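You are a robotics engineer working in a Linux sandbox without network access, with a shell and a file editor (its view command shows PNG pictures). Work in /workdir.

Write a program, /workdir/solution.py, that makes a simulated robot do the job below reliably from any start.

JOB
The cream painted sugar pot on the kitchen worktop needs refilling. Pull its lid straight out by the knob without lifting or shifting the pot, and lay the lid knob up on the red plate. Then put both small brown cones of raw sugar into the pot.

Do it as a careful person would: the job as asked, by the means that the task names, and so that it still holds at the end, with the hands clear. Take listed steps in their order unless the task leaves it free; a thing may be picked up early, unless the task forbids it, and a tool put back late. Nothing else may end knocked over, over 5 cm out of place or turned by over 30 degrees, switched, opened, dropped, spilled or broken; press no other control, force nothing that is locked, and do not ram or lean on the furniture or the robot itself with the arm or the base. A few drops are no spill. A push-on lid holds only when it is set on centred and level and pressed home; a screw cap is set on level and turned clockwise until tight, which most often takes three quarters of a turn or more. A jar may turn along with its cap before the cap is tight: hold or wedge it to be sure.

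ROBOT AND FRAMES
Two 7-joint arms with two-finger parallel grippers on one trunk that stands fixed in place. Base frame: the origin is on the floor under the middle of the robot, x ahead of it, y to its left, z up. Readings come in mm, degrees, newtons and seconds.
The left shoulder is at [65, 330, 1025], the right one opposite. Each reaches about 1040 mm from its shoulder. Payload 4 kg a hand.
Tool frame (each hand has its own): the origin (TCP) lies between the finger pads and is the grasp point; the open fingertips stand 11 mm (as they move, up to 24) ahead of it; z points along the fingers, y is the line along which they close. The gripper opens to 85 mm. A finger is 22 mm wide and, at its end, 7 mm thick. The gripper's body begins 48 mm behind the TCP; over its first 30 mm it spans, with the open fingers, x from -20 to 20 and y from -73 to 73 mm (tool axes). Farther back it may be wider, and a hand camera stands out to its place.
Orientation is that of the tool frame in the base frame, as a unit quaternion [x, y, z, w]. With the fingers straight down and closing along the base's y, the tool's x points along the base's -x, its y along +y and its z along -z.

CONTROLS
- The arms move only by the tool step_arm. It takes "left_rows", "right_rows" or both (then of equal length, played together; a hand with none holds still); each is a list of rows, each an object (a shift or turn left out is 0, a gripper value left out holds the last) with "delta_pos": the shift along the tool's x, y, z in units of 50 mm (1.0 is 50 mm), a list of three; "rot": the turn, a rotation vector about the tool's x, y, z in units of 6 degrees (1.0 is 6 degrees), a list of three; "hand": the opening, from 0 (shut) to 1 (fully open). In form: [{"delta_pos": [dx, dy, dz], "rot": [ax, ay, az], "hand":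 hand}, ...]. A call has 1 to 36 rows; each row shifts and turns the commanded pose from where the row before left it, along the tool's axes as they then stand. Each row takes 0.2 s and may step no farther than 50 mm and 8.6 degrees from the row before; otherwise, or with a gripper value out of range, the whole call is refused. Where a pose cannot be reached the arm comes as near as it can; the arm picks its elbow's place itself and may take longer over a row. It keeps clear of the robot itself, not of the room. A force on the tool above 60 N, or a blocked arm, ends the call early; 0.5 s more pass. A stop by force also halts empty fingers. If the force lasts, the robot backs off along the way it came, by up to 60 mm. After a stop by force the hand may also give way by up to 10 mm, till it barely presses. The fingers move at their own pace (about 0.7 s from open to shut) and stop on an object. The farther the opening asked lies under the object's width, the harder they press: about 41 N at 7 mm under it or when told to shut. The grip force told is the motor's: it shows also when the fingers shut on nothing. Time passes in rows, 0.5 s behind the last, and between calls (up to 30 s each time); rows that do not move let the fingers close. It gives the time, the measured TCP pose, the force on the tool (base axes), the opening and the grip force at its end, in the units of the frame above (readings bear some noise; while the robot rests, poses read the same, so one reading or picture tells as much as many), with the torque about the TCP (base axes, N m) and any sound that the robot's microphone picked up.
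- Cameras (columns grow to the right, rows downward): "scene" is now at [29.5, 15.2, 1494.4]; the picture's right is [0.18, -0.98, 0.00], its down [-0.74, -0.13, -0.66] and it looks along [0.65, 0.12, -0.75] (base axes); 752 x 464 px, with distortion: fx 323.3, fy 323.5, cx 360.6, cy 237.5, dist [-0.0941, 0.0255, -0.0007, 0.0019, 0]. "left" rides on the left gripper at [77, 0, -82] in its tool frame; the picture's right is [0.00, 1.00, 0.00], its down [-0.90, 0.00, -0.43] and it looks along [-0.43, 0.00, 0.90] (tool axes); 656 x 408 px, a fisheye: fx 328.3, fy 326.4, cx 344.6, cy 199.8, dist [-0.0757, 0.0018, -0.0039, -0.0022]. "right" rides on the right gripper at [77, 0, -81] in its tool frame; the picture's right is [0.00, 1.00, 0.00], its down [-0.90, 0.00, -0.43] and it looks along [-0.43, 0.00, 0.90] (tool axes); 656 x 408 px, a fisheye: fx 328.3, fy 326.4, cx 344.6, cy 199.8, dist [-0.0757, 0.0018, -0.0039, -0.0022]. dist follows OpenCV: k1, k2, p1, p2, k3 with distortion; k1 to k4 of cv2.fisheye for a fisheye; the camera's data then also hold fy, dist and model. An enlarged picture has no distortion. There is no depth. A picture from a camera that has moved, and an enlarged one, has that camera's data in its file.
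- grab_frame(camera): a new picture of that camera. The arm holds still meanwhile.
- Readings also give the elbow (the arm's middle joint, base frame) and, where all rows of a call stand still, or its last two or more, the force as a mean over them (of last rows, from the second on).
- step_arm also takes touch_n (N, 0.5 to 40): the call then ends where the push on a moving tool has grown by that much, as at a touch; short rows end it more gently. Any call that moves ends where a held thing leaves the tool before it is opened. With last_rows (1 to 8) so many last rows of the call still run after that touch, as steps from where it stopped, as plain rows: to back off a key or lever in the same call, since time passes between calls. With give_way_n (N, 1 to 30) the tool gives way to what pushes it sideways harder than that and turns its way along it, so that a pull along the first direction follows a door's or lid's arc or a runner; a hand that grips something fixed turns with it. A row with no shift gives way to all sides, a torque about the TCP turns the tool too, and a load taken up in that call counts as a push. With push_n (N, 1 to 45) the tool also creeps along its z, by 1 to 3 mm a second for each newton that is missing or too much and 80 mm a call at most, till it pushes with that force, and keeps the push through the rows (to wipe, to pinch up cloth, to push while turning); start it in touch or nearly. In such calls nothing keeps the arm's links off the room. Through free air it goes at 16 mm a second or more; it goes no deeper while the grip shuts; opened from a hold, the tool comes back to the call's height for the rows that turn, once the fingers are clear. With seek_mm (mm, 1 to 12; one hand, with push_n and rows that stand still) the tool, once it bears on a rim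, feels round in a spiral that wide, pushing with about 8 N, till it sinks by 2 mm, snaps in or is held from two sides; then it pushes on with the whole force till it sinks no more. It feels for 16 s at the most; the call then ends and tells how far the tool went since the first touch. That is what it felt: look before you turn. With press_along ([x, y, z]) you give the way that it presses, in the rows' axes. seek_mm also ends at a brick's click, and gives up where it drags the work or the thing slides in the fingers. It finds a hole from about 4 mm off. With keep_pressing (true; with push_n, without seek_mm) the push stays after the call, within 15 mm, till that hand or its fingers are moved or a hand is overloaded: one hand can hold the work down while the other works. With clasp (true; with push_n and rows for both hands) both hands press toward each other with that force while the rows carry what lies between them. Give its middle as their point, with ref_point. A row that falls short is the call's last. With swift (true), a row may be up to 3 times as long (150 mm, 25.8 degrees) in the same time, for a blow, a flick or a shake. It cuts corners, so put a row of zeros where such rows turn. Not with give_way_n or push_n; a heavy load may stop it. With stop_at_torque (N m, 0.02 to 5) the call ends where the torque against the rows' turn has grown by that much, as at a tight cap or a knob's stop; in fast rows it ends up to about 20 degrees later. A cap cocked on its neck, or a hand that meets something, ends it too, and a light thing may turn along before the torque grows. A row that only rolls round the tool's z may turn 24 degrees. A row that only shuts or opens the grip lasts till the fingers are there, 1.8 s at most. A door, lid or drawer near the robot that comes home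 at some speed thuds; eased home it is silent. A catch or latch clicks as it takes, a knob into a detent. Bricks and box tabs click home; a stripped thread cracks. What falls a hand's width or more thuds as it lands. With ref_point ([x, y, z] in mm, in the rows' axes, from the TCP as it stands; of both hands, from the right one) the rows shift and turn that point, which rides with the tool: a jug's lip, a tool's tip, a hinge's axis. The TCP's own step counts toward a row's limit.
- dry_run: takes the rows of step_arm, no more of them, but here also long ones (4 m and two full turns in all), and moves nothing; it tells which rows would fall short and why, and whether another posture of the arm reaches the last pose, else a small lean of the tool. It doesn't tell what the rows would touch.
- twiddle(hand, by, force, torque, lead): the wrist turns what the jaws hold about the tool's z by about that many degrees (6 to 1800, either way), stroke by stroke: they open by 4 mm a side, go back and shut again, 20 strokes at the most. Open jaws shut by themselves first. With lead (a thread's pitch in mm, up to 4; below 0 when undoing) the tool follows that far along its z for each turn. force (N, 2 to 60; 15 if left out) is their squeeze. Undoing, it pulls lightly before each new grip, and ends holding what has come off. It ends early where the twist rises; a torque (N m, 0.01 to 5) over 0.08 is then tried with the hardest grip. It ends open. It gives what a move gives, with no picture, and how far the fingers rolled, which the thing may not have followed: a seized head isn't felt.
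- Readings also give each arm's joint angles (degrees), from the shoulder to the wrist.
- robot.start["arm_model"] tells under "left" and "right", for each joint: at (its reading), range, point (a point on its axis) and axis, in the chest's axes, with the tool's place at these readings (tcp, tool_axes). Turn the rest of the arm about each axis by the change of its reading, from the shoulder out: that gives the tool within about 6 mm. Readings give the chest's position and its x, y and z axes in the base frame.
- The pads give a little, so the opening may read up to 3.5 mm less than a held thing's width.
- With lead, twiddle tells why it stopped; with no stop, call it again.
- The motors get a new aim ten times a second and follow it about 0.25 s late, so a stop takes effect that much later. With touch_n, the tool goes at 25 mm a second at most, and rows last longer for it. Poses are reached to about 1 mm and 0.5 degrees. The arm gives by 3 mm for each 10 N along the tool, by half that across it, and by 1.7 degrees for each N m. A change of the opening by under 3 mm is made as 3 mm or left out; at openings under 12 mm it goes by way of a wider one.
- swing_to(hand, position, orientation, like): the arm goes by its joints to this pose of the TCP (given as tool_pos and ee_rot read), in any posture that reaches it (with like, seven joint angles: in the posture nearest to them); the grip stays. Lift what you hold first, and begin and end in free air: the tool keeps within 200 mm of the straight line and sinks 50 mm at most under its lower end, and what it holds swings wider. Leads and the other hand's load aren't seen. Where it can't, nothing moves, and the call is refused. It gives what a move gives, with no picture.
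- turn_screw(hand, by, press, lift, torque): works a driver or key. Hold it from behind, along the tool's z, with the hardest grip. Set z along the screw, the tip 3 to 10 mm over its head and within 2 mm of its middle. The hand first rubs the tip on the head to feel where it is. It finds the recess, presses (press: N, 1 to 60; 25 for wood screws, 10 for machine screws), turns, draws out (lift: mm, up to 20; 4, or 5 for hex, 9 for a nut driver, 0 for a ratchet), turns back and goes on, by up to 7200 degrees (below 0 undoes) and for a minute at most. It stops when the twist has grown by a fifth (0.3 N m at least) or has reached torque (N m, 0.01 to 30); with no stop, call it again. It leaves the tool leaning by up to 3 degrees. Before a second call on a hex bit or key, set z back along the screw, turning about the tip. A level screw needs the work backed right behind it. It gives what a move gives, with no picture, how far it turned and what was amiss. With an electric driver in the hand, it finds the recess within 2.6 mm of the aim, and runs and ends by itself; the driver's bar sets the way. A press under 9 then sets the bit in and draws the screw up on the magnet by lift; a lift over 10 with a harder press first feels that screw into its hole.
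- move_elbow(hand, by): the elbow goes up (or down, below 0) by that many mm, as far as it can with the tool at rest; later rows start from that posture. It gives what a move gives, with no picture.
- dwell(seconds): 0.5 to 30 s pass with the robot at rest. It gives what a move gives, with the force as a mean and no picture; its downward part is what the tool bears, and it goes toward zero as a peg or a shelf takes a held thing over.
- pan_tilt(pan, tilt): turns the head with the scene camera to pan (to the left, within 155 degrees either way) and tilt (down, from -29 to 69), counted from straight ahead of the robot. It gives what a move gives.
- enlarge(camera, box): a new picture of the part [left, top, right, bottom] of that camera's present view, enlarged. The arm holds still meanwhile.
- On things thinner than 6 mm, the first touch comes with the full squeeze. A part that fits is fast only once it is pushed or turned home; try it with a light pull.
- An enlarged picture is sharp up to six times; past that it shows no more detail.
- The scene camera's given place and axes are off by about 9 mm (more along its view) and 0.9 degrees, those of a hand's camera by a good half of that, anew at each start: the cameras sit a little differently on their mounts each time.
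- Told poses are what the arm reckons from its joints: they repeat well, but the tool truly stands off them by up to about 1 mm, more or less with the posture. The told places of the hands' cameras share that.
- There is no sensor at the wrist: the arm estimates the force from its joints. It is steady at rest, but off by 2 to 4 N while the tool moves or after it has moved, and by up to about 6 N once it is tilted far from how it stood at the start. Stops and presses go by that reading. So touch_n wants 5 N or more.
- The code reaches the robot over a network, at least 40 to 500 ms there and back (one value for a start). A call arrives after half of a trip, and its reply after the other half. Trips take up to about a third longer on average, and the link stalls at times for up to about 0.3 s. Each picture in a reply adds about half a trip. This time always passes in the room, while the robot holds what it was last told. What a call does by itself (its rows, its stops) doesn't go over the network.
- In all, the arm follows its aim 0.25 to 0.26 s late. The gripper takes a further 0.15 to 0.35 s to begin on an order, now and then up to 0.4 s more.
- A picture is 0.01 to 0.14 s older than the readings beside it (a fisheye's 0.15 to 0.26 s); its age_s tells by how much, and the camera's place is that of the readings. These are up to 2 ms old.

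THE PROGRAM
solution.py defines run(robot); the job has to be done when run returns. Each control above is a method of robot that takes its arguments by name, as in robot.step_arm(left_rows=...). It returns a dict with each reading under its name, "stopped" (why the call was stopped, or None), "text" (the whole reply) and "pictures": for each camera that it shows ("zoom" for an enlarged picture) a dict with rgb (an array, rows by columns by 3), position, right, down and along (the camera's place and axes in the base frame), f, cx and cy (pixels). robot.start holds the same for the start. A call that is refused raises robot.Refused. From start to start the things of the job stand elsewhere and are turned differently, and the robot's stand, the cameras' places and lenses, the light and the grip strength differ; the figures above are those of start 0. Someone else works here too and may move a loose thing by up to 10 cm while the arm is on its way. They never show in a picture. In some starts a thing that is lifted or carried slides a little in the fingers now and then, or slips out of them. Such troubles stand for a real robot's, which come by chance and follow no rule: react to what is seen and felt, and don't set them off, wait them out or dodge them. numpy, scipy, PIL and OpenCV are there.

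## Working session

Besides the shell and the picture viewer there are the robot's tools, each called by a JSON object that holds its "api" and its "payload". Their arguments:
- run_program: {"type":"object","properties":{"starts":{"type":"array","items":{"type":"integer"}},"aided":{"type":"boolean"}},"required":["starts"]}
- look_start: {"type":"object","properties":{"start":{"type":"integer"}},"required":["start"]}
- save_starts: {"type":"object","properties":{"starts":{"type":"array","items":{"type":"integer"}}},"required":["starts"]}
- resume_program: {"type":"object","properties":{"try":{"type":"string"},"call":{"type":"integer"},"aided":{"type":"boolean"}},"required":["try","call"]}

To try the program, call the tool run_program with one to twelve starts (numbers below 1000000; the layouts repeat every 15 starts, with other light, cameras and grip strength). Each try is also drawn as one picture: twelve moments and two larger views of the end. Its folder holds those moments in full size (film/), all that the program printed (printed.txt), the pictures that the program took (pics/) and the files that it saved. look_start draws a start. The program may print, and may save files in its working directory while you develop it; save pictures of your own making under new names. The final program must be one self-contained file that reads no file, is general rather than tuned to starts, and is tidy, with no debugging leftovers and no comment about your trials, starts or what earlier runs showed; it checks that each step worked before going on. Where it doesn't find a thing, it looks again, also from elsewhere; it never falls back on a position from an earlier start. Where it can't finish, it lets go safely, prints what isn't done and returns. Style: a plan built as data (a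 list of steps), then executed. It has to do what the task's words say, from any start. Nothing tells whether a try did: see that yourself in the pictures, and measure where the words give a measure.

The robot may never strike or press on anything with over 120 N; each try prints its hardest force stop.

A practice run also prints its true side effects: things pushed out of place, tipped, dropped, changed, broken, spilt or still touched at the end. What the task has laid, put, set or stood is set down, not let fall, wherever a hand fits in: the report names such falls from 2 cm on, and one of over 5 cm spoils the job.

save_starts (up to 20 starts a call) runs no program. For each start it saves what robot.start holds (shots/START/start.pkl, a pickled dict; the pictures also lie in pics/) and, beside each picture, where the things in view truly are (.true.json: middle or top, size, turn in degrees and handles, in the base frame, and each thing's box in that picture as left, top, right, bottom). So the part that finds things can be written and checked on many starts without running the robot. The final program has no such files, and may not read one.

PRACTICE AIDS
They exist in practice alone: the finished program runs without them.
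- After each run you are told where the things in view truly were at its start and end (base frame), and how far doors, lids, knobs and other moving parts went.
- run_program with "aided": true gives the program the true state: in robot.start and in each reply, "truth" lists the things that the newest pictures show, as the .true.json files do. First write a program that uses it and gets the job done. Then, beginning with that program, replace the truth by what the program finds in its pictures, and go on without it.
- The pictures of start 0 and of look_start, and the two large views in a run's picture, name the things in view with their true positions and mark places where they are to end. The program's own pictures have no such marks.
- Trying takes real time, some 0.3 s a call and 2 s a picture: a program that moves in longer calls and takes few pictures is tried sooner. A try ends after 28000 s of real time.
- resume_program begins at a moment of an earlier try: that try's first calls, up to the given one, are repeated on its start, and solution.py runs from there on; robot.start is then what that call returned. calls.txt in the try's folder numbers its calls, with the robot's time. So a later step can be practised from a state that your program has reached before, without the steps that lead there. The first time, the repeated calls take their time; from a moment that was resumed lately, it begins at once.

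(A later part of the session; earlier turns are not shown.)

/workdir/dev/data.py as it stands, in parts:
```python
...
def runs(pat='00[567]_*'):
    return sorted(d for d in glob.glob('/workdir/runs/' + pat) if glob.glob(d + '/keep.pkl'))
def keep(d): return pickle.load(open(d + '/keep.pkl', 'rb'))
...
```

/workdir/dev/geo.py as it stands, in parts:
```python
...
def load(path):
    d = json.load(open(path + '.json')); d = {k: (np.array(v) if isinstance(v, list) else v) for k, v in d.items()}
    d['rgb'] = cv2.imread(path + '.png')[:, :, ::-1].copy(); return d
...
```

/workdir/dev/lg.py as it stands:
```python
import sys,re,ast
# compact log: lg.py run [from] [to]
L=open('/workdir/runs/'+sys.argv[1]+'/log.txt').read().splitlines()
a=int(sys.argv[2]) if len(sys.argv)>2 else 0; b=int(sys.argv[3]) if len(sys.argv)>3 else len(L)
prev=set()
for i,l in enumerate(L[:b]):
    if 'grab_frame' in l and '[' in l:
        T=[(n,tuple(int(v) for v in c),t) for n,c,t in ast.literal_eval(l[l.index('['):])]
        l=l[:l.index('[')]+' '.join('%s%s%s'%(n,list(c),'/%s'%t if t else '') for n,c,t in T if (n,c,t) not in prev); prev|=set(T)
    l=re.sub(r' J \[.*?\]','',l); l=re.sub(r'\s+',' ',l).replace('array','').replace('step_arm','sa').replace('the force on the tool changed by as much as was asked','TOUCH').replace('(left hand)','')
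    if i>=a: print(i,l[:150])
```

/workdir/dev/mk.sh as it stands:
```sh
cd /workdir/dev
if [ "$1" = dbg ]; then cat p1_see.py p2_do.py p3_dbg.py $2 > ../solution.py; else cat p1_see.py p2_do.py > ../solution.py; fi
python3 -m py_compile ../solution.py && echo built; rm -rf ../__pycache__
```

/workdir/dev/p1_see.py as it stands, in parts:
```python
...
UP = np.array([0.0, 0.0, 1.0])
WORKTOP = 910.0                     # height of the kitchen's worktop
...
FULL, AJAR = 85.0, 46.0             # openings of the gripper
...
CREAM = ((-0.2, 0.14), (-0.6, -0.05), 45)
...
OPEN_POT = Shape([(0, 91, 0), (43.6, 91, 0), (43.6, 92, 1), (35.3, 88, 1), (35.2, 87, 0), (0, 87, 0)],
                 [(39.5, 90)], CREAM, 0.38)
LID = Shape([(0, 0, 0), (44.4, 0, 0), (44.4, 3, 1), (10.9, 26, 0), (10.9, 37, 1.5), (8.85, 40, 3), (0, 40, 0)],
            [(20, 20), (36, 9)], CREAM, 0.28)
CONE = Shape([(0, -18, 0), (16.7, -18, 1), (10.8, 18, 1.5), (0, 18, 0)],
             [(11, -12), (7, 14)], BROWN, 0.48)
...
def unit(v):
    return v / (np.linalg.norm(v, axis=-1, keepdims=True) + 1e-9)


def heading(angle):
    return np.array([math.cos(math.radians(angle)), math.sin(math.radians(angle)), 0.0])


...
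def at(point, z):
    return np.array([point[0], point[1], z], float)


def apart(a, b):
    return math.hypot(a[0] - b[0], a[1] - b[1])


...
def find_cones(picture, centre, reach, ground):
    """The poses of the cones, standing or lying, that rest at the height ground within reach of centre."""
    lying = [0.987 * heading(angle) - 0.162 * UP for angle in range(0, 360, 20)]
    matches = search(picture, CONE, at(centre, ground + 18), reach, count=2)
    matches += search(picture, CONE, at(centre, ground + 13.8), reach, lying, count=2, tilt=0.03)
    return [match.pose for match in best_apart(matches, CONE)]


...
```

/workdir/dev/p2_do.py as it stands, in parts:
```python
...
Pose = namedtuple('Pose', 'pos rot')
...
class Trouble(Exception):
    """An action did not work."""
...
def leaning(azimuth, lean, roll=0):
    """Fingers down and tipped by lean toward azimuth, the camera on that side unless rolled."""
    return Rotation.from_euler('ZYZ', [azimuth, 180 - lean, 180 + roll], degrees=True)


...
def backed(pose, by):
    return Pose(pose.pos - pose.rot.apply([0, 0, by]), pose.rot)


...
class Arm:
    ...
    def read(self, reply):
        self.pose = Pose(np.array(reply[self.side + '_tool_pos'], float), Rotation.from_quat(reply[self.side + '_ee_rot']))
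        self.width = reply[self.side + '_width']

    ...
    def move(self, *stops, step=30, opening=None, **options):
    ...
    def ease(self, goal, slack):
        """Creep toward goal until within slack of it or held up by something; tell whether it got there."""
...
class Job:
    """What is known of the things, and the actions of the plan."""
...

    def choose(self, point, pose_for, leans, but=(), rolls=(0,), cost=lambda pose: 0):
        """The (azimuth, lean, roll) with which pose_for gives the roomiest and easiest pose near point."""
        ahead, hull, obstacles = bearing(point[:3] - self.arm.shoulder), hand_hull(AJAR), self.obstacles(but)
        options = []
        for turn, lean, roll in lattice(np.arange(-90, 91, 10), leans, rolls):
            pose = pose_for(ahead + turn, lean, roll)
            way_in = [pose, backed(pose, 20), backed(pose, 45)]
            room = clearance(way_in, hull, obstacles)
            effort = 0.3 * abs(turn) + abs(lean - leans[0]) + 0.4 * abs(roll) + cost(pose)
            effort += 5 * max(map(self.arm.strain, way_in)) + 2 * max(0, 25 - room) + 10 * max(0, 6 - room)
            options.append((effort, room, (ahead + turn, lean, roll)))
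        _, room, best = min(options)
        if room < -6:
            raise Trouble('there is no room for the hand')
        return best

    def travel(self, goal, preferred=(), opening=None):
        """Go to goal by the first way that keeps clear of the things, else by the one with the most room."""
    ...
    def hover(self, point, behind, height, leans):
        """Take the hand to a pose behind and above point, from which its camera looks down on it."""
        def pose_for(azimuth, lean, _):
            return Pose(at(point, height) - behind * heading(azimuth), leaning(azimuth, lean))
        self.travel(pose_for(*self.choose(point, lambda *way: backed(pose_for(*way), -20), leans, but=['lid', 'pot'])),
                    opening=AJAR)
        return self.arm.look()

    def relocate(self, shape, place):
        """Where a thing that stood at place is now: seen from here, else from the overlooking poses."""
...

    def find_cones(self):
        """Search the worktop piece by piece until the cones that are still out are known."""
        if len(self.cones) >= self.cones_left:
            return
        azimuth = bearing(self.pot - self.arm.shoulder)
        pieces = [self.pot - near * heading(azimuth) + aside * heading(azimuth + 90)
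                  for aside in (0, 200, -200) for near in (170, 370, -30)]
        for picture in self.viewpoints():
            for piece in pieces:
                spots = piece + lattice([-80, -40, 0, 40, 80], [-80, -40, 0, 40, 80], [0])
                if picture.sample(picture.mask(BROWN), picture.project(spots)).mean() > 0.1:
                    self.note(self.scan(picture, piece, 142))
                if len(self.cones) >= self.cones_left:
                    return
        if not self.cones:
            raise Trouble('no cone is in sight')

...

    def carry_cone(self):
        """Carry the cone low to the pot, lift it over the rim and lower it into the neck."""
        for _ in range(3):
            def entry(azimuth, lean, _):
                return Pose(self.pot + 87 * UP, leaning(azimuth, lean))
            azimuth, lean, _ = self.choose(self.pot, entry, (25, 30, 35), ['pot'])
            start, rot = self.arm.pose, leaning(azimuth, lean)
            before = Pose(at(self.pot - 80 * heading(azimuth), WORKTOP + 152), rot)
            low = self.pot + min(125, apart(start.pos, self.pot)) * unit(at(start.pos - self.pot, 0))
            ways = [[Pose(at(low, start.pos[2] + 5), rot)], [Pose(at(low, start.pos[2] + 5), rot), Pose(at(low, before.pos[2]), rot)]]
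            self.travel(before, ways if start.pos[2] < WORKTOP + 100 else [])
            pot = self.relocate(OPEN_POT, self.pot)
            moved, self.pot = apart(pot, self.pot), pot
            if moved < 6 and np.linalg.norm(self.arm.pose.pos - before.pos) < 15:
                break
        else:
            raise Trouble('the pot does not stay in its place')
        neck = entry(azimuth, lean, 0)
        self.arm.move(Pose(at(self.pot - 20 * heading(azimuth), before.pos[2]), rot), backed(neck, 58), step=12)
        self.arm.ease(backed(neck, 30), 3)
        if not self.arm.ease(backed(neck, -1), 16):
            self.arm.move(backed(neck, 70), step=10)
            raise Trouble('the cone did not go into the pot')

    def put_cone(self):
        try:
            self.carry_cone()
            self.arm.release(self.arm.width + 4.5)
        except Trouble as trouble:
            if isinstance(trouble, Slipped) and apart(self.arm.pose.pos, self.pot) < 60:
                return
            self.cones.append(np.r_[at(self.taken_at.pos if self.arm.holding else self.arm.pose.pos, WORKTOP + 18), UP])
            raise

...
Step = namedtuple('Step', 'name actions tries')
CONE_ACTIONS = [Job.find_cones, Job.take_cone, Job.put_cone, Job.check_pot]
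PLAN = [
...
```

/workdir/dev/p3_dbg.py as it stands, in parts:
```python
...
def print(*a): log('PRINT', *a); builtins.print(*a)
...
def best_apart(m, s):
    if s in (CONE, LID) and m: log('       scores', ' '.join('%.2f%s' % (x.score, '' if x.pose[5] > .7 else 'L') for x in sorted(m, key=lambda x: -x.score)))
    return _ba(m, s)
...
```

```bash
cd /workdir; sh dev/mk.sh; python3 dev/lg.py 009_start10 0 70; head -30 runs/009_start10/calls.txt | cut -c1-200; ls runs/009_start10 runs/009_start10/pics | head -60; cat dev/data.py
```

```text
built
0 == find_work
1  find -> [926.1 425. 910. ] 1.1s
2  find -> [847.1 214.7 910. ] 0.2s
3  sa 0 t 4.6 pos [372.2, 395.7, 1193.6] F [0.0, 0.0, 0.3] w 85.1 g 0.1 
4  swing_to 0 t 14.9 pos [600.9, 393.6, 1187.8] F [0.1, -0.1, -1.1] w 85.1 g 0.0 
5 == survey
6  sa 2 t 16.0 pos [601.3, 393.1, 1187.9] F [-0.1, -0.4, -0.8] w 85.1 g 0.0 
7  grab_frame 0 lid[875, 400, 1022] plate[788, 206, 918] sugar[516, 424, 928] pot[875, 400, 956] sugar[666, 354, 928]
8  sa 6 t 18.1 pos [599.1, 253.5, 1186.9] F [0.8, -0.1, -2.0] w 85.1 g 0.0 
9  grab_frame 1 
10  camera_mount -> [ 74.6 2. -75.5] 1.1s
11  find -> [877. 401. 910.] 0.8s
12  find -> [787. 208.5 910. ] 0.3s
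13  find -> [689. 617.9 910. ] 0.3s
14  find -> [853.3 578.1 910. ] 0.5s
15 == take_lid
16  choose [ 0. 40. 0.]
17  sa 11 t 24.3 pos [811.2, 396.2, 1078.5] F [1.9, -0.5, -1.0] w 46.4 g 0.1 
18  grab_frame 2 
19  scores 0.59 0.33 0.13
20  find_lid -> [ 876.1 400.2 1002. 0. 0. 1. ] 0.9s
21  choose [ 0. 35. 0.]
22  sa 3 t 26.6 pos [851.9, 397.6, 1077.2] F [-0.2, 0.0, -0.6] w 46.4 g 0.0 
23  grab_frame 3 
24  scores 0.59
25  find_lid -> [ 874.9 400.7 1002. 0. 0. 1. ] 0.1s
26  sa 9 t 29.5 pos [867.6, 399.8, 1052.6] F [1.2, 0.4, -0.7] w 46.4 g 0.0 
27  sa 1 t 31.5 pos [867.5, 399.8, 1053.0] F [1.2, 0.3, -0.8] w 22.0 g 31.8 
28  sa 6 t 33.4 pos [867.5, 400.0, 1079.1] F [0.2, 0.4, -1.8] w 22.0 g 31.9 
29 == lay_lid
30  choose [ 0. 35. 0.]
31  sa 14 t 35.3 pos [820.6, 299.9, 1079.2] F [2.4, -1.1, -0.9] w 0.0 g 22.6 stopped in row 7 : the held thing left the tool; the commanded pose is now t
32 PRINT lay the lid on the plate: it slipped out of the fingers
33 == let_go
34 == take_lid
35  choose [ 0. 32. 0.]
36  sa 4 t 36.8 pos [755.3, 303.1, 1060.1] F [1.6, -1.2, -1.5] w 46.1 g 0.0 
37  grab_frame 4 lid[820, 280, 940]/120 plate[787, 205, 918]
38  scores 0.22 0.18 0.15
39  scores 0.16 0.11 0.11
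40  scores 0.28 0.24 0.21
41  find_lid -> None 2.6s
42  sa 10 t 42.3 pos [548.1, 384.3, 1187.8] F [2.5, -2.5, -1.0] w 84.8 g 0.0 
43  grab_frame 5 
44  scores 0.32 0.28 0.27
45  find_lid -> [945.1 403.8 929.8 0.1 -0. 1. ] 0.9s
46  choose [ 0. 36. 0.]
47  sa 13 t 46.8 pos [880.2, 397.2, 1058.9] F [0.4, -1.4, 0.9] w 46.1 g 0.0 
48  grab_frame 6 
49  scores 0.06 0.05 0.04
50  scores 0.15 0.12 0.10
51  scores 0.17 0.07 0.05
52  find_lid -> None 1.8s
53  sa 13 t 52.1 pos [548.1, 382.4, 1186.6] F [1.0, -0.7, 1.8] w 84.8 g 0.0 
54  grab_frame 7 
55  scores 0.14 0.14 0.09
56  scores 0.32 0.27 0.26
57  find_lid -> [942.4 406.9 931.2 0.1 -0. 1. ] 1.4s
58  choose [ 0. 36. 0.]
59  sa 13 t 57.2 pos [877.5, 401.3, 1059.8] F [-0.5, -1.1, 0.3] w 46.1 g 0.1 
60  grab_frame 8 
61  scores 0.08 0.06 0.04
62  scores 0.14 0.13 0.10
63  scores 0.16 0.06 0.05
64  find_lid -> None 1.6s
65  sa 13 t 62.3 pos [547.5, 382.8, 1188.6] F [1.2, -0.9, 1.3] w 84.8 g 0.0 
66  grab_frame 9 
67  scores 0.13 0.09 0.08
68  scores 0.30 0.26 0.25
69  find_lid -> [946.3 405.1 928. 0.1 -0. 1. ] 1.1s
1 4.6 s step_arm
2 14.9 s swing_to
3 16.0 s step_arm
4 16.2 s grab_frame
5 18.1 s step_arm
6 18.3 s grab_frame
7 24.3 s step_arm
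8 24.4 s grab_frame
9 26.6 s step_arm
10 26.8 s grab_frame
11 29.5 s step_arm
12 31.5 s step_arm
13 33.4 s step_arm
14 35.3 s step_arm
15 36.8 s step_arm
16 36.9 s grab_frame
17 42.3 s step_arm
18 42.5 s grab_frame
19 46.8 s step_arm
20 47.0 s grab_frame
21 52.1 s step_arm
22 52.3 s grab_frame
23 57.2 s step_arm
24 57.3 s grab_frame
25 62.3 s step_arm
26 62.5 s grab_frame
27 67.7 s step_arm
28 67.9 s grab_frame
29 74.2 s step_arm
30 74.3 s grab_frame
runs/009_start10:
calls.txt
film
film.png
keep2.pkl
log.txt
pics
printed.txt
solution.py

runs/009_start10/pics:
000_left.json
000_left.png
000_right.json
000_right.png
000_scene.json
000_scene.png
005_left.json
005_left.png
007_left.json
007_left.png
010_left.json
010_left.png
012_left.json
012_left.png
020_left.json
020_left.png
023_left.json
023_left.png
025_left.json
025_left.png
028_left.json
028_left.png
031_left.json
031_left.png
034_left.json
034_left.png
037_left.json
037_left.png
040_left.json
040_left.png
043_left.json
043_left.png
045_left.json
045_left.png
048_left.json
048_left.png
050_left.json
050_left.png
053_left.json
053_left.png
056_left.json
056_left.png
058_left.json
058_left.png
061_left.json
061_left.png
063_left.json
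063_left.png
066_left.json
import pickle, glob, numpy as np, cv2
def runs(pat='00[567]_*'):
    return sorted(d for d in glob.glob('/workdir/runs/' + pat) if glob.glob(d + '/keep.pkl'))
def keep(d): return pickle.load(open(d + '/keep.pkl', 'rb'))
def pic(r): return list(r['pictures'].values())[0]
def truth(r, key): return [t for t in r['truth'] if key in t['name']]
def sheet(ims, cols, path='/tmp/m0.png', labels=None, size=None):
    out = []
    for k, i in enumerate(ims):
        i = np.ascontiguousarray(np.clip(i, 0, 255).astype(np.uint8))
        if i.ndim == 2: i = cv2.cvtColor(i, cv2.COLOR_GRAY2RGB)
        if size: i = cv2.resize(i, size, interpolation=cv2.INTER_AREA)
        i = i[:, :, ::-1].copy()
        if labels: cv2.putText(i, str(labels[k]), (2, 12), 0, 0.42, (0, 255, 255), 1)
        out.append(i)
    H = max(i.shape[0] for i in out); W = max(i.shape[1] for i in out)
    S = np.zeros((H * -(-len(out) // cols), W * cols, 3), np.uint8)
    for k, i in enumerate(out): S[k // cols * H:k // cols * H + i.shape[0], k % cols * W:k % cols * W + i.shape[1]] = i
    cv2.imwrite(path, S)
from scipy.spatial.transform import Rotation as Rot
_a=np.radians(25.5); MOUNT=np.array([[0,1,0],[-np.cos(_a),0,-np.sin(_a)],[-np.sin(_a),0,np.cos(_a)]])
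def toolrot(p): return Rot.from_matrix(np.array([p['right'],p['down'],p['along']]).T@MOUNT)
```

View /workdir/runs/009_start10/pics/020_left.png

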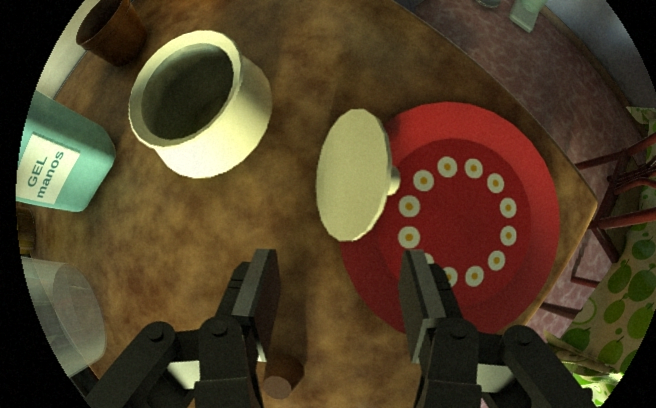

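```bash
cd /workdir/dev; python3 - <<'E'
import pickle,json
k=pickle.load(open('/workdir/runs/009_start10/keep2.pkl','rb'))
for t in k[5]['truth']: print(t)
import glob
for f in sorted(glob.glob('/workdir/shots/*/pics/000_scene.true.json')+glob.glob('/workdir/shots/*/*scene*.true.json'))[:1]: print(f)
E
```

```text
{'name': 'sugar pot lid', 'centre': [820.0, 280.0, 940.0], 'size': [90.0, 90.0, 40.0], 'yaw': 9.0, 'tilt': 120, 'foot_top_z': [879.0, 1000.0]}
{'name': 'stall plate', 'centre': [787.0, 205.0, 918.0], 'size': [200.0, 173.0, 17.0], 'yaw': -138.0, 'tilt': 0, 'foot_top_z': [910.0, 927.0]}
{'name': 'small cone of raw sugar', 'centre': [516.0, 424.0, 928.0], 'size': [34.0, 34.0, 36.0], 'yaw': 141.0, 'tilt': 0, 'foot_top_z': [910.0, 946.0]}
{'name': 'painted sugar pot', 'centre': [875.0, 400.0, 956.0], 'size': [104.0, 99.0, 92.0], 'yaw': -53.0, 'tilt': 0, 'foot_top_z': [910.0, 1002.0]}
{'name': 'small cone of raw sugar', 'centre': [666.0, 354.0, 928.0], 'size': [34.0, 34.0, 36.0], 'yaw': 103.0, 'tilt': 0, 'foot_top_z': [910.0, 946.0]}
{'name': 'hand gel bottle', 'centre': [849.0, 565.0, 1020.0], 'size': [90.0, 60.0, 220.0], 'yaw': -45.0, 'tilt': 0, 'foot_top_z': [910.0, 1130.0]}
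{'name': 'hand gel pump', 'centre': [838.0, 554.0, 1172.0], 'handles': [[849.0, 565.0, 1182.0]], 'moves': 'slides', 'axis': [0.0, 0.0, -1.0], 'now': -0.0, 'shut_open': [0.0, 14.0]}
{'name': 'tub lid', 'centre': [687.0, 614.0, 1066.0], 'size': [152.0, 152.0, 12.0], 'yaw': -135.0, 'tilt': 0, 'foot_top_z': [1060.0, 1072.0]}
{'name': 'storage tub', 'centre': [687.0, 614.0, 985.0], 'size': [144.0, 137.0, 150.0], 'yaw': -135.0, 'tilt': 0, 'foot_top_z': [910.0, 1060.0]}
{'name': 'cup of ground coffee', 'centre': [1005.0, 551.0, 950.0], 'size': [76.0, 76.0, 80.0], 'yaw': -135.0, 'tilt': 0, 'foot_top_z': [910.0, 990.0]}
{'name': 'sponge', 'centre': [1110.0, 446.0, 926.0], 'corners': [[1121.0, 392.0, 928.0], [1164.0, 435.0, 924.0], [1100.0, 499.0, 928.0], [1057.0, 456.0, 924.0]], 'top_z': 942.0}
{'name': 'jar of mayonnaise', 'centre': [375.0, -502.0, 845.0], 'size': [92.0, 92.0, 170.0], 'yaw': -115.0, 'tilt': 0, 'foot_top_z': [760.0, 930.0]}
{'name': 'bottle of cooking oil', 'centre': [779.0, 749.0, 1055.0], 'size': [68.0, 68.0, 290.0], 'yaw': -45.0, 'tilt': 0, 'foot_top_z': [910.0, 1200.0]}
/workdir/shots/0/pics/000_scene.true.json
```

```bash
cd /workdir/dev; python3 - <<'E'
import numpy as np, json, glob
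from data import *
S=np.array([65,330.])
seen={}
for d in runs():
    k=keep(d); T={}
    for r in k[:4]:
        for t in r.get('truth',[]):
            T.setdefault(t['name'],[]); 
            if not any(np.linalg.norm(np.array(t['centre'])-c)<20 for c in T[t['name']]): T[t['name']].append(np.array(t['centre']))
    n=int(d.split('start')[1])%15
    if n in seen: continue
    seen[n]=1
    pot=T['painted sugar pot'][0][:2]; pl=T['stall plate'][0][:2]
    az=np.degrees(np.arctan2(*(pot-S)[::-1]))
    def rel(p): 
        v=p[:2]-pot; a=np.radians(az); return np.round([v@[np.cos(a),np.sin(a)], v@[-np.sin(a),np.cos(a)]]).astype(int).tolist()
    print(n,'pot d %.0f az %.0f'%(np.linalg.norm(pot-S),az),'plate d %.0f'%np.linalg.norm(pl-S),rel(pl),'cones',[rel(c) for c in T.get('small cone of raw sugar',[])],'tub',[rel(c) for c in T.get('storage tub',[])],'gel',[rel(c) for c in T.get('hand gel bottle',[])], 'cup',[rel(c) for c in T.get('cup of ground coffee',[])])
E
```

```text
1 pot d 475 az 71 plate d 376 [-143, -177] cones [[-141, -12], [-239, 94]] tub [[-22, 246]] gel [[103, 131]] cup [[237, 50]]
10 pot d 813 az 5 plate d 734 [-103, -186] cones [[-356, 55], [-212, -28]] tub [[-169, 229]] gel [[-12, 167]] cup [[143, 139]]
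2 pot d 668 az 2 plate d 678 [-14, -177] cones [[-323, 33], [-142, 22]] tub [[-121, 216]] gel [[40, 161]] cup [[195, 142]]
11 pot d 698 az 9 plate d 726 [0, -202] cones [[-108, -20], [-126, 105]] tub [[-54, 202]] gel [[98, 127]] cup [[249, 87]]
12 pot d 713 az 5 plate d 683 [-57, -192] cones [[-186, 73], [-230, -60]] tub [[-108, 222]] gel [[49, 159]] cup [[203, 132]]
13 pot d 751 az 12 plate d 742 [-44, -224] cones [[-324, 26], [-248, -11]] tub [[-83, 181]] gel [[66, 100]] cup [[215, 55]]
14 pot d 667 az 2 plate d 678 [-13, -177] cones [[-141, -76], [-117, 35]] tub [[-120, 216]] gel [[41, 162]] cup [[196, 142]]
0 pot d 687 az 9 plate d 716 [-3, -214] cones [[-80, -85], [-249, -112]] tub [[-63, 189]] gel [[89, 116]] cup [[242, 79]]
3 pot d 679 az 8 plate d 728 [3, -255] cones [[-182, -108], [-256, 38]] tub [[-94, 174]] gel [[61, 103]] cup [[213, 68]]
4 pot d 705 az 5 plate d 706 [-21, -176] cones [[-160, -68], [-210, 26]] tub [[-110, 221]] gel [[48, 160]] cup [[202, 133]]
5 pot d 650 az 7 plate d 728 [42, -224] cones [[-194, -111], [-318, 60]] tub [[-34, 211]] gel [[122, 143]] cup [[276, 111]]
6 pot d 752 az 3 plate d 758 [-15, -176] cones [[-251, 35], [-98, 26]] tub [[-118, 218]] gel [[42, 161]] cup [[197, 140]]
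7 pot d 695 az 9 plate d 712 [-20, -227] cones [[-153, 23], [-192, -15]] tub [[-75, 176]] gel [[77, 101]] cup [[228, 61]]
8 pot d 685 az 3 plate d 691 [-17, -176] cones [[-219, -95], [-197, 119]] tub [[-116, 219]] gel [[44, 161]] cup [[199, 138]]
9 pot d 726 az 10 plate d 696 [-81, -260] cones [[-104, -80], [-172, 55]] tub [[-95, 182]] gel [[56, 105]] cup [[208, 65]]
```

```bash
cd /workdir/dev; cp p1_see.py p1_v1.bak; cp p2_do.py p2_v1.bak; python3 - <<'E'
s=open('p2_do.py').read()
s=s.replace("""    def choose(self, point, pose_for, leans, but=(), rolls=(0,), cost=lambda pose: 0):
        \"\"\"The (azimuth, lean, roll) with which pose_for gives the roomiest and easiest pose near point.\"\"\"
""","""    def choose(self, point, pose_for, leans, but=(), rolls=(0,), cost=lambda pose: 0, run_up=45):
        \"\"\"The (azimuth, lean, roll) with which pose_for gives the roomiest and easiest pose near point.\"\"\"
""")
s=s.replace("way_in = [pose, backed(pose, 20), backed(pose, 45)]","way_in = [pose, backed(pose, run_up / 2), backed(pose, run_up)]")
s=s.replace("""        self.travel(pose_for(*self.choose(point, lambda *way: backed(pose_for(*way), -20), leans, but=['lid', 'pot'])),
                    opening=AJAR)
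""","""        self.travel(pose_for(*self.choose(point, pose_for, leans, ['lid', 'pot'], run_up=10)), opening=AJAR)
""")
s=s.replace("    def find_cones(self):","    def look_for_cones(self):").replace("[Job.find_cones,","[Job.look_for_cones,")
a=s.index("    def carry_cone(self):"); b=s.index("    def put_cone(self):")
s=s[:a]+'''    def carry_cone(self):
        """Carry the cone low to the pot, lift it over the rim and lower it into the neck."""
        def entry(azimuth, lean, _=0):
            return Pose(self.pot + 87 * UP, leaning(azimuth, lean))
        for _ in range(3):
            azimuth, lean, _ = self.choose(self.pot, entry, (25, 30, 35), ['pot'])
            start, rot = self.arm.pose.pos, leaning(azimuth, lean)
            above = Pose(at(self.pot - 24 * heading(azimuth), WORKTOP + 150), rot)
            outward = unit(at(start - self.pot, 0))
            foot = Pose(at(self.pot + min(115, apart(start, self.pot)) * outward, start[2] + 5), rot)
            ways = [[foot, Pose(at(place, above.pos[2]), rot)] for place in (self.pot + 70 * outward, foot.pos)]
            self.travel(above, ways if start[2] < WORKTOP + 100 else [])
            pot = self.relocate(OPEN_POT, self.pot)
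            moved, self.pot = apart(pot, self.pot), pot
            if moved < 6 and np.linalg.norm(self.arm.pose.pos - above.pos) < 15:
                break
        else:
            raise Trouble('the pot does not stay in its place')
        neck = entry(azimuth, lean)
        self.arm.move(backed(neck, 55), step=12)
        self.arm.ease(backed(neck, 30), 3)
        if not self.arm.ease(backed(neck, -1), 16):
            self.arm.move(backed(neck, 70), step=10)
            raise Trouble('the cone did not go into the pot')

'''+s[b:]
open('p2_do.py','w').write(s)
s=open('p1_see.py').read()
s=s.replace("[(39.5, 90)], CREAM, 0.38)","[(39.5, 90)], CREAM, 0.3)")
open('p1_see.py','w').write(s)
s=open('p3_dbg.py').read()
s=s.replace("if s in (CONE, LID) and m:","if s in (CONE, LID, OPEN_POT) and m:")
open('p3_dbg.py','w').write(s)
E
sh mk.sh dbg
```

```text
built
```

{"api": "run_program", "payload": {"starts": [17,18,19,20,22,24,26,25], "aided": true}}

```text
start 17: the program ran to its end; ended at 159 s after 76 calls; force stops 0; side effects: none; picture: runs/011_start17/film.png
truly, at the start (base frame, mm): sugar pot lid middle [733.0, 351.0, 1022.0], turned -135.0 degrees; stall plate middle [725.0, 174.0, 918.0], turned -135.0 degrees; small cone of raw sugar middle [409.0, 374.0, 928.0], turned -138.0 degrees; painted sugar pot middle [733.0, 351.0, 956.0], turned -135.0 degrees; small cone of raw sugar middle [590.0, 369.0, 928.0], turned 37.0 degrees; tub lid middle [605.0, 563.0, 1066.0], turned -135.0 degrees; storage tub middle [605.0, 563.0, 985.0], turned -135.0 degrees; back right burner knob middle [265.0, 463.0, 845.0], turned to -0.0 degrees (shut 0.0, open 160.0); front right burner knob middle [194.0, 534.0, 845.0], turned to 0.0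 degrees (shut 0.0, open 160.0); hand gel pump middle [757.0, 502.0, 1172.0], slid to -0.0 (shut 0.0, open 14.0)
truly, at the end (base frame, mm): sugar pot lid middle [725.0, 173.0, 936.0], turned -150.0 degrees; stall plate middle [726.0, 174.0, 918.0], turned -135.0 degrees; small cone of raw sugar middle [710.0, 355.0, 937.0], turned -169.0 degrees; painted sugar pot middle [732.0, 351.0, 956.0], turned -135.0 degrees; small cone of raw sugar middle [747.0, 349.0, 932.0], turned -18.0 degrees; tub lid middle [605.0, 563.0, 1066.0], turned -135.0 degrees; hand gel pump middle [757.0, 502.0, 1172.0], slid to -0.0 (shut 0.0, open 14.0); storage tub middle [605.0, 563.0, 985.0], turned -135.0 degrees; jar of mayonnaise middle [304.0, -502.0, 845.0], turned -115.0 degrees; back right burner knob middle [265.0, 463.0, 845.0], turned to -0.0 degrees (shut 0.0, open 160.0); hand gel bottle middle [768.0, 513.0, 1020.0], turned -45.0 degrees
truly, parts that move: back right burner knob turns from 0 (shut) to 160 (open) degrees: -0 at the start, -0 to -0 on the way, -0 at the end; front right burner knob turns from 0 (shut) to 160 (open) degrees: 0 at the start, 0 to 0 on the way, 0 at the end; hand gel pump slides from 0 (shut) to 14 (open) mm: -0 at the start, -0 to -0 on the way, -0 at the end; back middle burner knob turns from 0 (shut) to 160 (open) degrees: 0 at the start, 0 to 0 on the way, 0 at the end
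put the second cone into the pot: it slipped out of the fingers
let go: stopped in row 3 (left hand): the held thing left the tool; the commanded pose is now the measured one
Done: the lid lies on the plate and both cones are in the pot.

start 18: the program ran to its end; ended at 115 s after 65 calls; force stops 0; side effects: none; picture: runs/011_start18/film.png
truly, at the start (base frame, mm): sugar pot lid middle [738.0, 420.0, 1022.0], turned -114.0 degrees; stall plate middle [775.0, 168.0, 918.0], turned -148.0 degrees; small cone of raw sugar middle [572.0, 289.0, 928.0], turned -102.0 degrees; painted sugar pot middle [738.0, 420.0, 956.0], turned -114.0 degrees; small cone of raw sugar middle [479.0, 424.0, 928.0], turned -61.0 degrees; back right burner knob middle [265.0, 463.0, 845.0], turned to -0.0 degrees (shut 0.0, open 160.0); tub lid middle [622.0, 580.0, 1066.0], turned -135.0 degrees; front right burner knob middle [194.0, 534.0, 845.0], turned to 0.0 degrees (shut 0.0, open 160.0)
truly, at the end (base frame, mm): sugar pot lid middle [774.0, 170.0, 936.0], turned -134.0 degrees; stall plate middle [775.0, 168.0, 918.0], turned -148.0 degrees; small cone of raw sugar middle [723.0, 422.0, 932.0], turned -87.0 degrees; painted sugar pot middle [738.0, 420.0, 956.0], turned -114.0 degrees; small cone of raw sugar middle [755.0, 418.0, 933.0], turned -90.0 degrees; tub lid middle [622.0, 580.0, 1066.0], turned -135.0 degrees; storage tub middle [622.0, 580.0, 985.0], turned -135.0 degrees; jar of mayonnaise middle [304.0, -502.0, 845.0], turned -115.0 degrees; hand gel bottle middle [785.0, 530.0, 1020.0], turned -45.0 degrees; back right burner knob middle [265.0, 463.0, 845.0], turned to -0.0 degrees (shut 0.0, open 160.0)
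truly, parts that move: back right burner knob turns from 0 (shut) to 160 (open) degrees: -0 at the start, -0 to -0 on the way, -0 at the end; front right burner knob turns from 0 (shut) to 160 (open) degrees: 0 at the start, 0 to 0 on the way, 0 at the end; hand gel pump slides from 0 (shut) to 14 (open) mm: -0 at the start, -0 to -0 on the way, -0 at the end; back middle burner knob turns from 0 (shut) to 160 (open) degrees: 0 at the start, 0 to 0 on the way, 0 at the end
Done: the lid lies on the plate and both cones are in the pot.

start 19: the program ran to its end; ended at 107 s after 65 calls; force stops 0; side effects: none; picture: runs/011_start19/film.png
truly, at the start (base frame, mm): sugar pot lid middle [768.0, 386.0, 1022.0], turned -135.0 degrees; stall plate middle [761.0, 209.0, 918.0], turned -135.0 degrees; small cone of raw sugar middle [614.0, 305.0, 928.0], turned -139.0 degrees; painted sugar pot middle [768.0, 386.0, 956.0], turned -135.0 degrees; small cone of raw sugar middle [557.0, 395.0, 928.0], turned -171.0 degrees; tub lid middle [641.0, 598.0, 1066.0], turned -135.0 degrees; back right burner knob middle [300.0, 498.0, 845.0], turned to -0.0 degrees (shut 0.0, open 160.0); front right burner knob middle [229.0, 569.0, 845.0], turned to 0.0 degrees (shut 0.0, open 160.0); storage tub middle [641.0, 598.0, 985.0], turned -135.0 degrees; back middle burner knob middle [155.0, 643.0, 845.0], turned to 0.0 degrees (shut 0.0, open 160.0)
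truly, at the end (base frame, mm): sugar pot lid middle [762.0, 208.0, 936.0], turned -150.0 degrees; stall plate middle [761.0, 209.0, 918.0], turned -135.0 degrees; small cone of raw sugar middle [769.0, 387.0, 932.0], turned -132.0 degrees; painted sugar pot middle [768.0, 386.0, 956.0], turned -135.0 degrees; small cone of raw sugar middle [788.0, 383.0, 966.0], turned -177.0 degrees; tub lid middle [641.0, 598.0, 1066.0], turned -135.0 degrees; hand gel pump middle [792.0, 537.0, 1172.0], slid to -0.0 (shut 0.0, open 14.0); storage tub middle [641.0, 598.0, 985.0], turned -135.0 degrees; jar of mayonnaise middle [339.0, -467.0, 845.0], turned -115.0 degrees; back right burner knob middle [300.0, 498.0, 845.0], turned to -0.0 degrees (shut 0.0, open 160.0); hand gel bottle middle [803.0, 549.0, 1020.0], turned -45.0 degrees
truly, parts that move: back right burner knob turns from 0 (shut) to 160 (open) degrees: -0 at the start, -0 to -0 on the way, -0 at the end; front right burner knob turns from 0 (shut) to 160 (open) degrees: 0 at the start, 0 to 0 on the way, 0 at the end; back middle burner knob turns from 0 (shut) to 160 (open) degrees: 0 at the start, 0 to 0 on the way, 0 at the end; hand gel pump slides from 0 (shut) to 14 (open) mm: -0 at the start, -0 to -0 on the way, -0 at the end
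Done: the lid lies on the plate and both cones are in the pot.

start 20: the program ran to its end; ended at 127 s after 74 calls; force stops 0; side effects: none; picture: runs/011_start20/film.png
truly, at the start (base frame, mm): sugar pot lid middle [711.0, 405.0, 1022.0], turned -65.0 degrees; stall plate middle [779.0, 187.0, 918.0], turned -124.0 degrees; small cone of raw sugar middle [531.0, 272.0, 928.0], turned -44.0 degrees; painted sugar pot middle [711.0, 405.0, 956.0], turned -65.0 degrees; small cone of raw sugar middle [388.0, 428.0, 928.0], turned 164.0 degrees; back right burner knob middle [265.0, 463.0, 845.0], turned to -0.0 degrees (shut 0.0, open 160.0); front right burner knob middle [194.0, 534.0, 845.0], turned to 0.0 degrees (shut 0.0, open 160.0)
truly, at the end (base frame, mm): sugar pot lid middle [778.0, 187.0, 936.0], turned -83.0 degrees; stall plate middle [779.0, 187.0, 918.0], turned -124.0 degrees; small cone of raw sugar middle [724.0, 406.0, 932.0], turned -41.0 degrees; painted sugar pot middle [711.0, 405.0, 956.0], turned -65.0 degrees; small cone of raw sugar middle [723.0, 408.0, 968.0], turned 157.0 degrees; tub lid middle [653.0, 611.0, 1066.0], turned -135.0 degrees; jar of mayonnaise middle [304.0, -502.0, 845.0], turned -115.0 degrees; storage tub middle [653.0, 611.0, 985.0], turned -135.0 degrees; back right burner knob middle [265.0, 463.0, 845.0], turned to -0.0 degrees (shut 0.0, open 160.0)
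truly, parts that move: back right burner knob turns from 0 (shut) to 160 (open) degrees: -0 at the start, -0 to -0 on the way, -0 at the end; front right burner knob turns from 0 (shut) to 160 (open) degrees: 0 at the start, 0 to 0 on the way, 0 at the end; hand gel pump slides from 0 (shut) to 14 (open) mm: -0 at the start, -0 to -0 on the way, -0 at the end; back middle burner knob turns from 0 (shut) to 160 (open) degrees: 0 at the start, 0 to 0 on the way, 0 at the end; oven knob turns from 0 (shut) to 210 (open) degrees: -0 at the start, -0 to -0 on the way, -0 at the end
Done: the lid lies on the plate and both cones are in the pot.

start 22: the program ran to its end; ended at 120 s after 72 calls; force stops 0; side effects: none; picture: runs/011_start22/film.png
truly, at the start (base frame, mm): sugar pot lid middle [751.0, 444.0, 1022.0], turned -62.0 degrees; stall plate middle [768.0, 216.0, 918.0], turned -135.0 degrees; small cone of raw sugar middle [596.0, 442.0, 928.0], turned 169.0 degrees; painted sugar pot middle [751.0, 444.0, 956.0], turned -62.0 degrees; small cone of raw sugar middle [564.0, 397.0, 928.0], turned -139.0 degrees; back right burner knob middle [300.0, 498.0, 845.0], turned to -0.0 degrees (shut 0.0, open 160.0)
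truly, at the end (base frame, mm): sugar pot lid middle [767.0, 217.0, 936.0], turned -80.0 degrees; stall plate middle [768.0, 216.0, 918.0], turned -135.0 degrees; small cone of raw sugar middle [767.0, 447.0, 933.0], turned 119.0 degrees; painted sugar pot middle [751.0, 444.0, 956.0], turned -62.0 degrees; small cone of raw sugar middle [736.0, 441.0, 932.0], turned -145.0 degrees; tub lid middle [648.0, 605.0, 1066.0], turned -135.0 degrees; storage tub middle [648.0, 605.0, 985.0], turned -135.0 degrees; hand gel pump middle [799.0, 544.0, 1172.0], slid to -0.0 (shut 0.0, open 14.0); jar of mayonnaise middle [339.0, -467.0, 845.0], turned -115.0 degrees; back right burner knob middle [300.0, 498.0, 845.0], turned to -0.0 degrees (shut 0.0, open 160.0); hand gel bottle middle [810.0, 556.0, 1020.0], turned -45.0 degrees
truly, parts that move: back right burner knob turns from 0 (shut) to 160 (open) degrees: -0 at the start, -0 to -0 on the way, -0 at the end; hand gel pump slides from 0 (shut) to 14 (open) mm: -0 at the start, -0 to -0 on the way, -0 at the end; front right burner knob turns from 0 (shut) to 160 (open) degrees: 0 at the start, 0 to 0 on the way, 0 at the end; back middle burner knob turns from 0 (shut) to 160 (open) degrees: 0 at the start, 0 to 0 on the way, 0 at the end
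put the first cone into the pot: the cone has moved
Done: the lid lies on the plate and both cones are in the pot.

start 24: the program ran to its end; ended at 169 s after 84 calls; force stops 0; side effects: none; picture: runs/011_start24/film.png
truly, at the start (base frame, mm): sugar pot lid middle [781.0, 452.0, 1022.0], turned 144.0 degrees; stall plate middle [745.0, 182.0, 918.0], turned 40.0 degrees; small cone of raw sugar middle [692.0, 356.0, 928.0], turned -144.0 degrees; painted sugar pot middle [781.0, 452.0, 956.0], turned 144.0 degrees; small cone of raw sugar middle [602.0, 477.0, 928.0], turned -150.0 degrees; back right burner knob middle [265.0, 463.0, 845.0], turned to -0.0 degrees (shut 0.0, open 160.0); tub lid middle [657.0, 615.0, 1066.0], turned -135.0 degrees; front right burner knob middle [194.0, 534.0, 845.0], turned to 0.0 degrees (shut 0.0, open 160.0); storage tub middle [657.0, 615.0, 985.0], turned -135.0 degrees
truly, at the end (base frame, mm): sugar pot lid middle [745.0, 182.0, 936.0], turned 114.0 degrees; stall plate middle [745.0, 182.0, 918.0], turned 40.0 degrees; painted sugar pot middle [781.0, 452.0, 956.0], turned 144.0 degrees; small cone of raw sugar middle [784.0, 454.0, 968.0], turned -145.0 degrees; tub lid middle [657.0, 615.0, 1066.0], turned -135.0 degrees; storage tub middle [657.0, 615.0, 985.0], turned -135.0 degrees; hand gel pump middle [808.0, 554.0, 1172.0], slid to -0.0 (shut 0.0, open 14.0); jar of mayonnaise middle [304.0, -502.0, 845.0], turned -115.0 degrees; back right burner knob middle [265.0, 463.0, 845.0], turned to -0.0 degrees (shut 0.0, open 160.0)
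truly, parts that move: back right burner knob turns from 0 (shut) to 160 (open) degrees: -0 at the start, -0 to -0 on the way, -0 at the end; front right burner knob turns from 0 (shut) to 160 (open) degrees: 0 at the start, 0 to 0 on the way, 0 at the end; hand gel pump slides from 0 (shut) to 14 (open) mm: -0 at the start, -0 to -0 on the way, -0 at the end
lay the lid on the plate: it slipped out of the fingers
put the first cone into the pot: it slipped out of the fingers
Done: the lid lies on the plate and both cones are in the pot.

start 26: the program ran to its end; ended at 119 s after 73 calls; force stops 0; side effects: none; picture: runs/011_start26/film.png
truly, at the start (base frame, mm): sugar pot lid middle [753.0, 445.0, 1022.0], turned 47.0 degrees; stall plate middle [786.0, 246.0, 918.0], turned -135.0 degrees; small cone of raw sugar middle [650.0, 407.0, 928.0], turned 60.0 degrees; painted sugar pot middle [753.0, 445.0, 956.0], turned 47.0 degrees; small cone of raw sugar middle [611.0, 528.0, 928.0], turned -44.0 degrees; back right burner knob middle [300.0, 498.0, 845.0], turned to -0.0 degrees (shut 0.0, open 160.0); front right burner knob middle [229.0, 569.0, 845.0], turned to 0.0 degrees (shut 0.0, open 160.0); tub lid middle [666.0, 635.0, 1066.0], turned -135.0 degrees; back middle burner knob middle [155.0, 643.0, 845.0], turned to 0.0 degrees (shut 0.0, open 160.0)
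truly, at the end (base frame, mm): sugar pot lid middle [787.0, 246.0, 936.0], turned 31.0 degrees; stall plate middle [786.0, 246.0, 918.0], turned -135.0 degrees; small cone of raw sugar middle [738.0, 447.0, 933.0], turned 70.0 degrees; painted sugar pot middle [753.0, 445.0, 956.0], turned 47.0 degrees; small cone of raw sugar middle [770.0, 449.0, 934.0], turned -87.0 degrees; tub lid middle [666.0, 635.0, 1066.0], turned -135.0 degrees; jar of mayonnaise middle [340.0, -467.0, 845.0], turned -115.0 degrees; storage tub middle [666.0, 635.0, 985.0], turned -135.0 degrees; back right burner knob middle [300.0, 498.0, 845.0], turned to -0.0 degrees (shut 0.0, open 160.0)
truly, parts that move: back right burner knob turns from 0 (shut) to 160 (open) degrees: -0 at the start, -0 to -0 on the way, -0 at the end; front right burner knob turns from 0 (shut) to 160 (open) degrees: 0 at the start, 0 to 0 on the way, 0 at the end; back middle burner knob turns from 0 (shut) to 160 (open) degrees: 0 at the start, 0 to 0 on the way, 0 at the end; hand gel pump slides from 0 (shut) to 14 (open) mm: -0 at the start, -0 to -0 on the way, -0 at the end
put the first cone into the pot: the cone has moved
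Done: the lid lies on the plate and both cones are in the pot.

start 25: the program ran to its end; ended at 122 s after 66 calls; force stops 0; side effects: none; picture: runs/011_start25/film.png
truly, at the start (base frame, mm): sugar pot lid middle [875.0, 400.0, 1022.0], turned -53.0 degrees; stall plate middle [788.0, 207.0, 918.0], turned -138.0 degrees; small cone of raw sugar middle [516.0, 424.0, 928.0], turned 141.0 degrees; painted sugar pot middle [875.0, 400.0, 956.0], turned -53.0 degrees; small cone of raw sugar middle [666.0, 354.0, 928.0], turned 103.0 degrees; back right burner knob middle [335.0, 463.0, 845.0], turned to -0.0 degrees (shut 0.0, open 160.0); front right burner knob middle [265.0, 534.0, 845.0], turned to 0.0 degrees (shut 0.0, open 160.0); tub lid middle [686.0, 615.0, 1066.0], turned -135.0 degrees; back middle burner knob middle [190.0, 608.0, 845.0], turned to 0.0 degrees (shut 0.0, open 160.0); storage tub middle [686.0, 615.0, 985.0], turned -135.0 degrees
truly, at the end (base frame, mm): sugar pot lid middle [786.0, 209.0, 936.0], turned -68.0 degrees; stall plate middle [788.0, 207.0, 918.0], turned -138.0 degrees; small cone of raw sugar middle [890.0, 403.0, 968.0], turned 135.0 degrees; painted sugar pot middle [875.0, 400.0, 956.0], turned -53.0 degrees; small cone of raw sugar middle [883.0, 404.0, 932.0], turned 107.0 degrees; tub lid middle [686.0, 615.0, 1066.0], turned -135.0 degrees; hand gel pump middle [838.0, 554.0, 1172.0], slid to -0.0 (shut 0.0, open 14.0); storage tub middle [686.0, 615.0, 985.0], turned -135.0 degrees; jar of mayonnaise middle [375.0, -502.0, 845.0], turned -115.0 degrees; back right burner knob middle [335.0, 463.0, 845.0], turned to -0.0 degrees (shut 0.0, open 160.0); hand gel bottle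 middle [849.0, 565.0, 1020.0], turned -45.0 degrees
truly, parts that move: back right burner knob turns from 0 (shut) to 160 (open) degrees: -0 at the start, -0 to -0 on the way, -0 at the end; front right burner knob turns from 0 (shut) to 160 (open) degrees: 0 at the start, 0 to 0 on the way, 0 at the end; back middle burner knob turns from 0 (shut) to 160 (open) degrees: 0 at the start, 0 to 0 on the way, 0 at the end; hand gel pump slides from 0 (shut) to 14 (open) mm: -0 at the start, -0 to -0 on the way, -0 at the end
Done: the lid lies on the plate and both cones are in the pot.
```

```bash
cd /workdir; python3 dev/lg.py 011_start17 | sed -n '/take_cone/,$p' | awk 'NR>32' | head -75
```

```text
91  sa 6 t 92.9 pos [713.4, 350.1, 1040.4] F [0.2, -0.3, 0.1] w 31.3 g 0.1 
92  choose [ 0. 30. 0.]
93  sa 3 t 94.5 pos [682.1, 350.2, 1062.3] F [-1.7, 0.2, 0.0] w 46.4 g 0.1 
94  grab_frame 14 sugar[747, 350, 932]
95  scores 0.66 0.06 0.05
96  scores 0.66
97  find -> [732.3 351.9 910. ] 0.1s
98  enlarge 15 [256, 99, 439, 280] 
99  sugar_area -> 284 0.0s
100 == look_for_cones
101 == take_cone
102  choose [ 0. 30. 0.]
103  sa 13 t 99.4 pos [345.7, 364.4, 1060.4] F [-0.1, -0.6, 0.6] w 46.4 g 0.1 
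104  grab_frame 16 
105  enlarge 17 [167, 15, 522, 367] 
106  scores 0.63 0.18 0.18 0.14
107  scores 0.30L 0.28L 0.26L 0.25L
108  scores 0.63
109  find_cones -> [([409.5, 373.7, 928. , 0. , 0. , 1. ])] 1.9s
110  choose [20. 25. 0.]
111  sa 5 t 104.6 pos [383.8, 360.5, 992.2] F [-2.6, 0.3, 1.0] w 46.4 g 0.1 
112  grab_frame 18 
113  enlarge 19 [269, 138, 426, 293] 
114  scores 0.62
115  scores 0.34L
116  scores 0.62
117  find_cones -> [([410.1, 374.2, 928. , 0. , 0. , 1. ])] 0.1s
118  sa 13 t 109.6 pos [401.0, 369.9, 950.4] F [-1.0, 1.0, 0.7] w 46.4 g 0.1 
119  sa 1 t 111.9 pos [401.1, 370.0, 950.4] F [-1.6, 1.2, 0.5] w 26.9 g 39.5 
120  sa 4 t 114.1 pos [401.1, 369.3, 970.9] F [-1.2, 0.6, 1.1] w 0.0 g 29.8 stopped in row 4 : the held thing left the tool; the commanded pose is now the
121 PRINT put the second cone into the pot: it slipped out of the fingers
122 == let_go
123  sa 5 t 115.3 pos [392.6, 365.0, 990.7] F [-0.8, 0.7, -1.5] w 0.0 g 32.7 stopped in row 3 : the held thing left the tool; the commanded pose is now th
124 PRINT let go: stopped in row 3 : the held thing left the tool; the commanded pose is now the measured one
125 == look_for_cones
126 == take_cone
127  choose [ 0. 30. 0.]
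128  sa 5 t 117.3 pos [345.6, 365.2, 1059.8] F [-0.9, -0.8, 0.1] w 46.4 g 0.1 
129  grab_frame 20 sugar[414, 375, 928]
130  enlarge 21 [168, 16, 523, 368] 
131  scores 0.64 0.18 0.17 0.14
132  scores 0.32L 0.27L 0.26L 0.26L
133  scores 0.64
134  find_cones -> [([414.6, 375.2, 928. , 0. , 0. , 1. ])] 1.9s
135  choose [20. 25. 0.]
136  sa 5 t 122.6 pos [388.2, 362.3, 991.7] F [-1.8, 0.4, 0.8] w 46.4 g 0.0 
137  grab_frame 22 
138  enlarge 23 [271, 138, 428, 293] 
139  scores 0.63
140  scores 0.29L
141  scores 0.63
142  find_cones -> [([414.9, 375.5, 928. , 0. , 0. , 1. ])] 0.1s
143  sa 13 t 127.7 pos [407.2, 370.8, 952.3] F [-1.3, 0.4, 0.2] w 46.4 g 0.0 
144  sa 1 t 129.5 pos [407.1, 371.0, 952.4] F [-1.3, 0.5, 0.8] w 26.9 g 39.8 
145  sa 4 t 131.2 pos [406.7, 371.4, 969.9] F [-1.5, 0.1, -1.4] w 26.9 g 40.4 
146 == put_cone
147  choose [ 0. 25. 0.]
148  sa 22 t 136.7 pos [708.0, 350.9, 1059.0] F [-1.1, 0.7, 0.4] w 26.9 g 40.1 
149  grab_frame 24 sugar[716, 351, 1036]/1
150  scores 0.36 0.06 0.06
151  scores 0.36
152  find -> [732.7 351.1 910. ] 0.1s
153  sa 3 t 139.0 pos [709.7, 350.4, 1046.9] F [-1.9, 0.3, 1.1] w 26.9 g 39.4 
154  sa 8 t 141.5 pos [720.7, 350.7, 1024.2] F [-0.8, 0.0, 1.0] w 26.9 g 39.5 
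155  sa 9 t 144.2 pos [732.3, 351.1, 996.5] F [-1.2, 0.9, 0.9] w 26.9 g 39.8 
156  sa 1 t 146.1 pos [732.3, 351.1, 996.6] F [-1.2, 0.9, 1.1] w 31.3 g 0.1 
157 == check_pot
158  sa 6 t 148.2 pos [711.5, 350.3, 1040.3] F [-0.8, 0.0, 0.2] w 31.3 g 0.1 
159  choose [ 0. 30. 0.]
160  sa 3 t 149.7 pos [683.0, 349.2, 1062.1] F [0.2, 0.4, 0.8] w 46.0 g 0.0 
161  grab_frame 25 sugar[710, 355, 937]/23 pot[732, 351, 956] sugar[747, 349, 932]
162  scores 0.66 0.07 0.07
163  scores 0.66
164  find -> [732.5 351.3 910. ] 0.1s
165  enlarge 26 [255, 101, 438, 282] 
```

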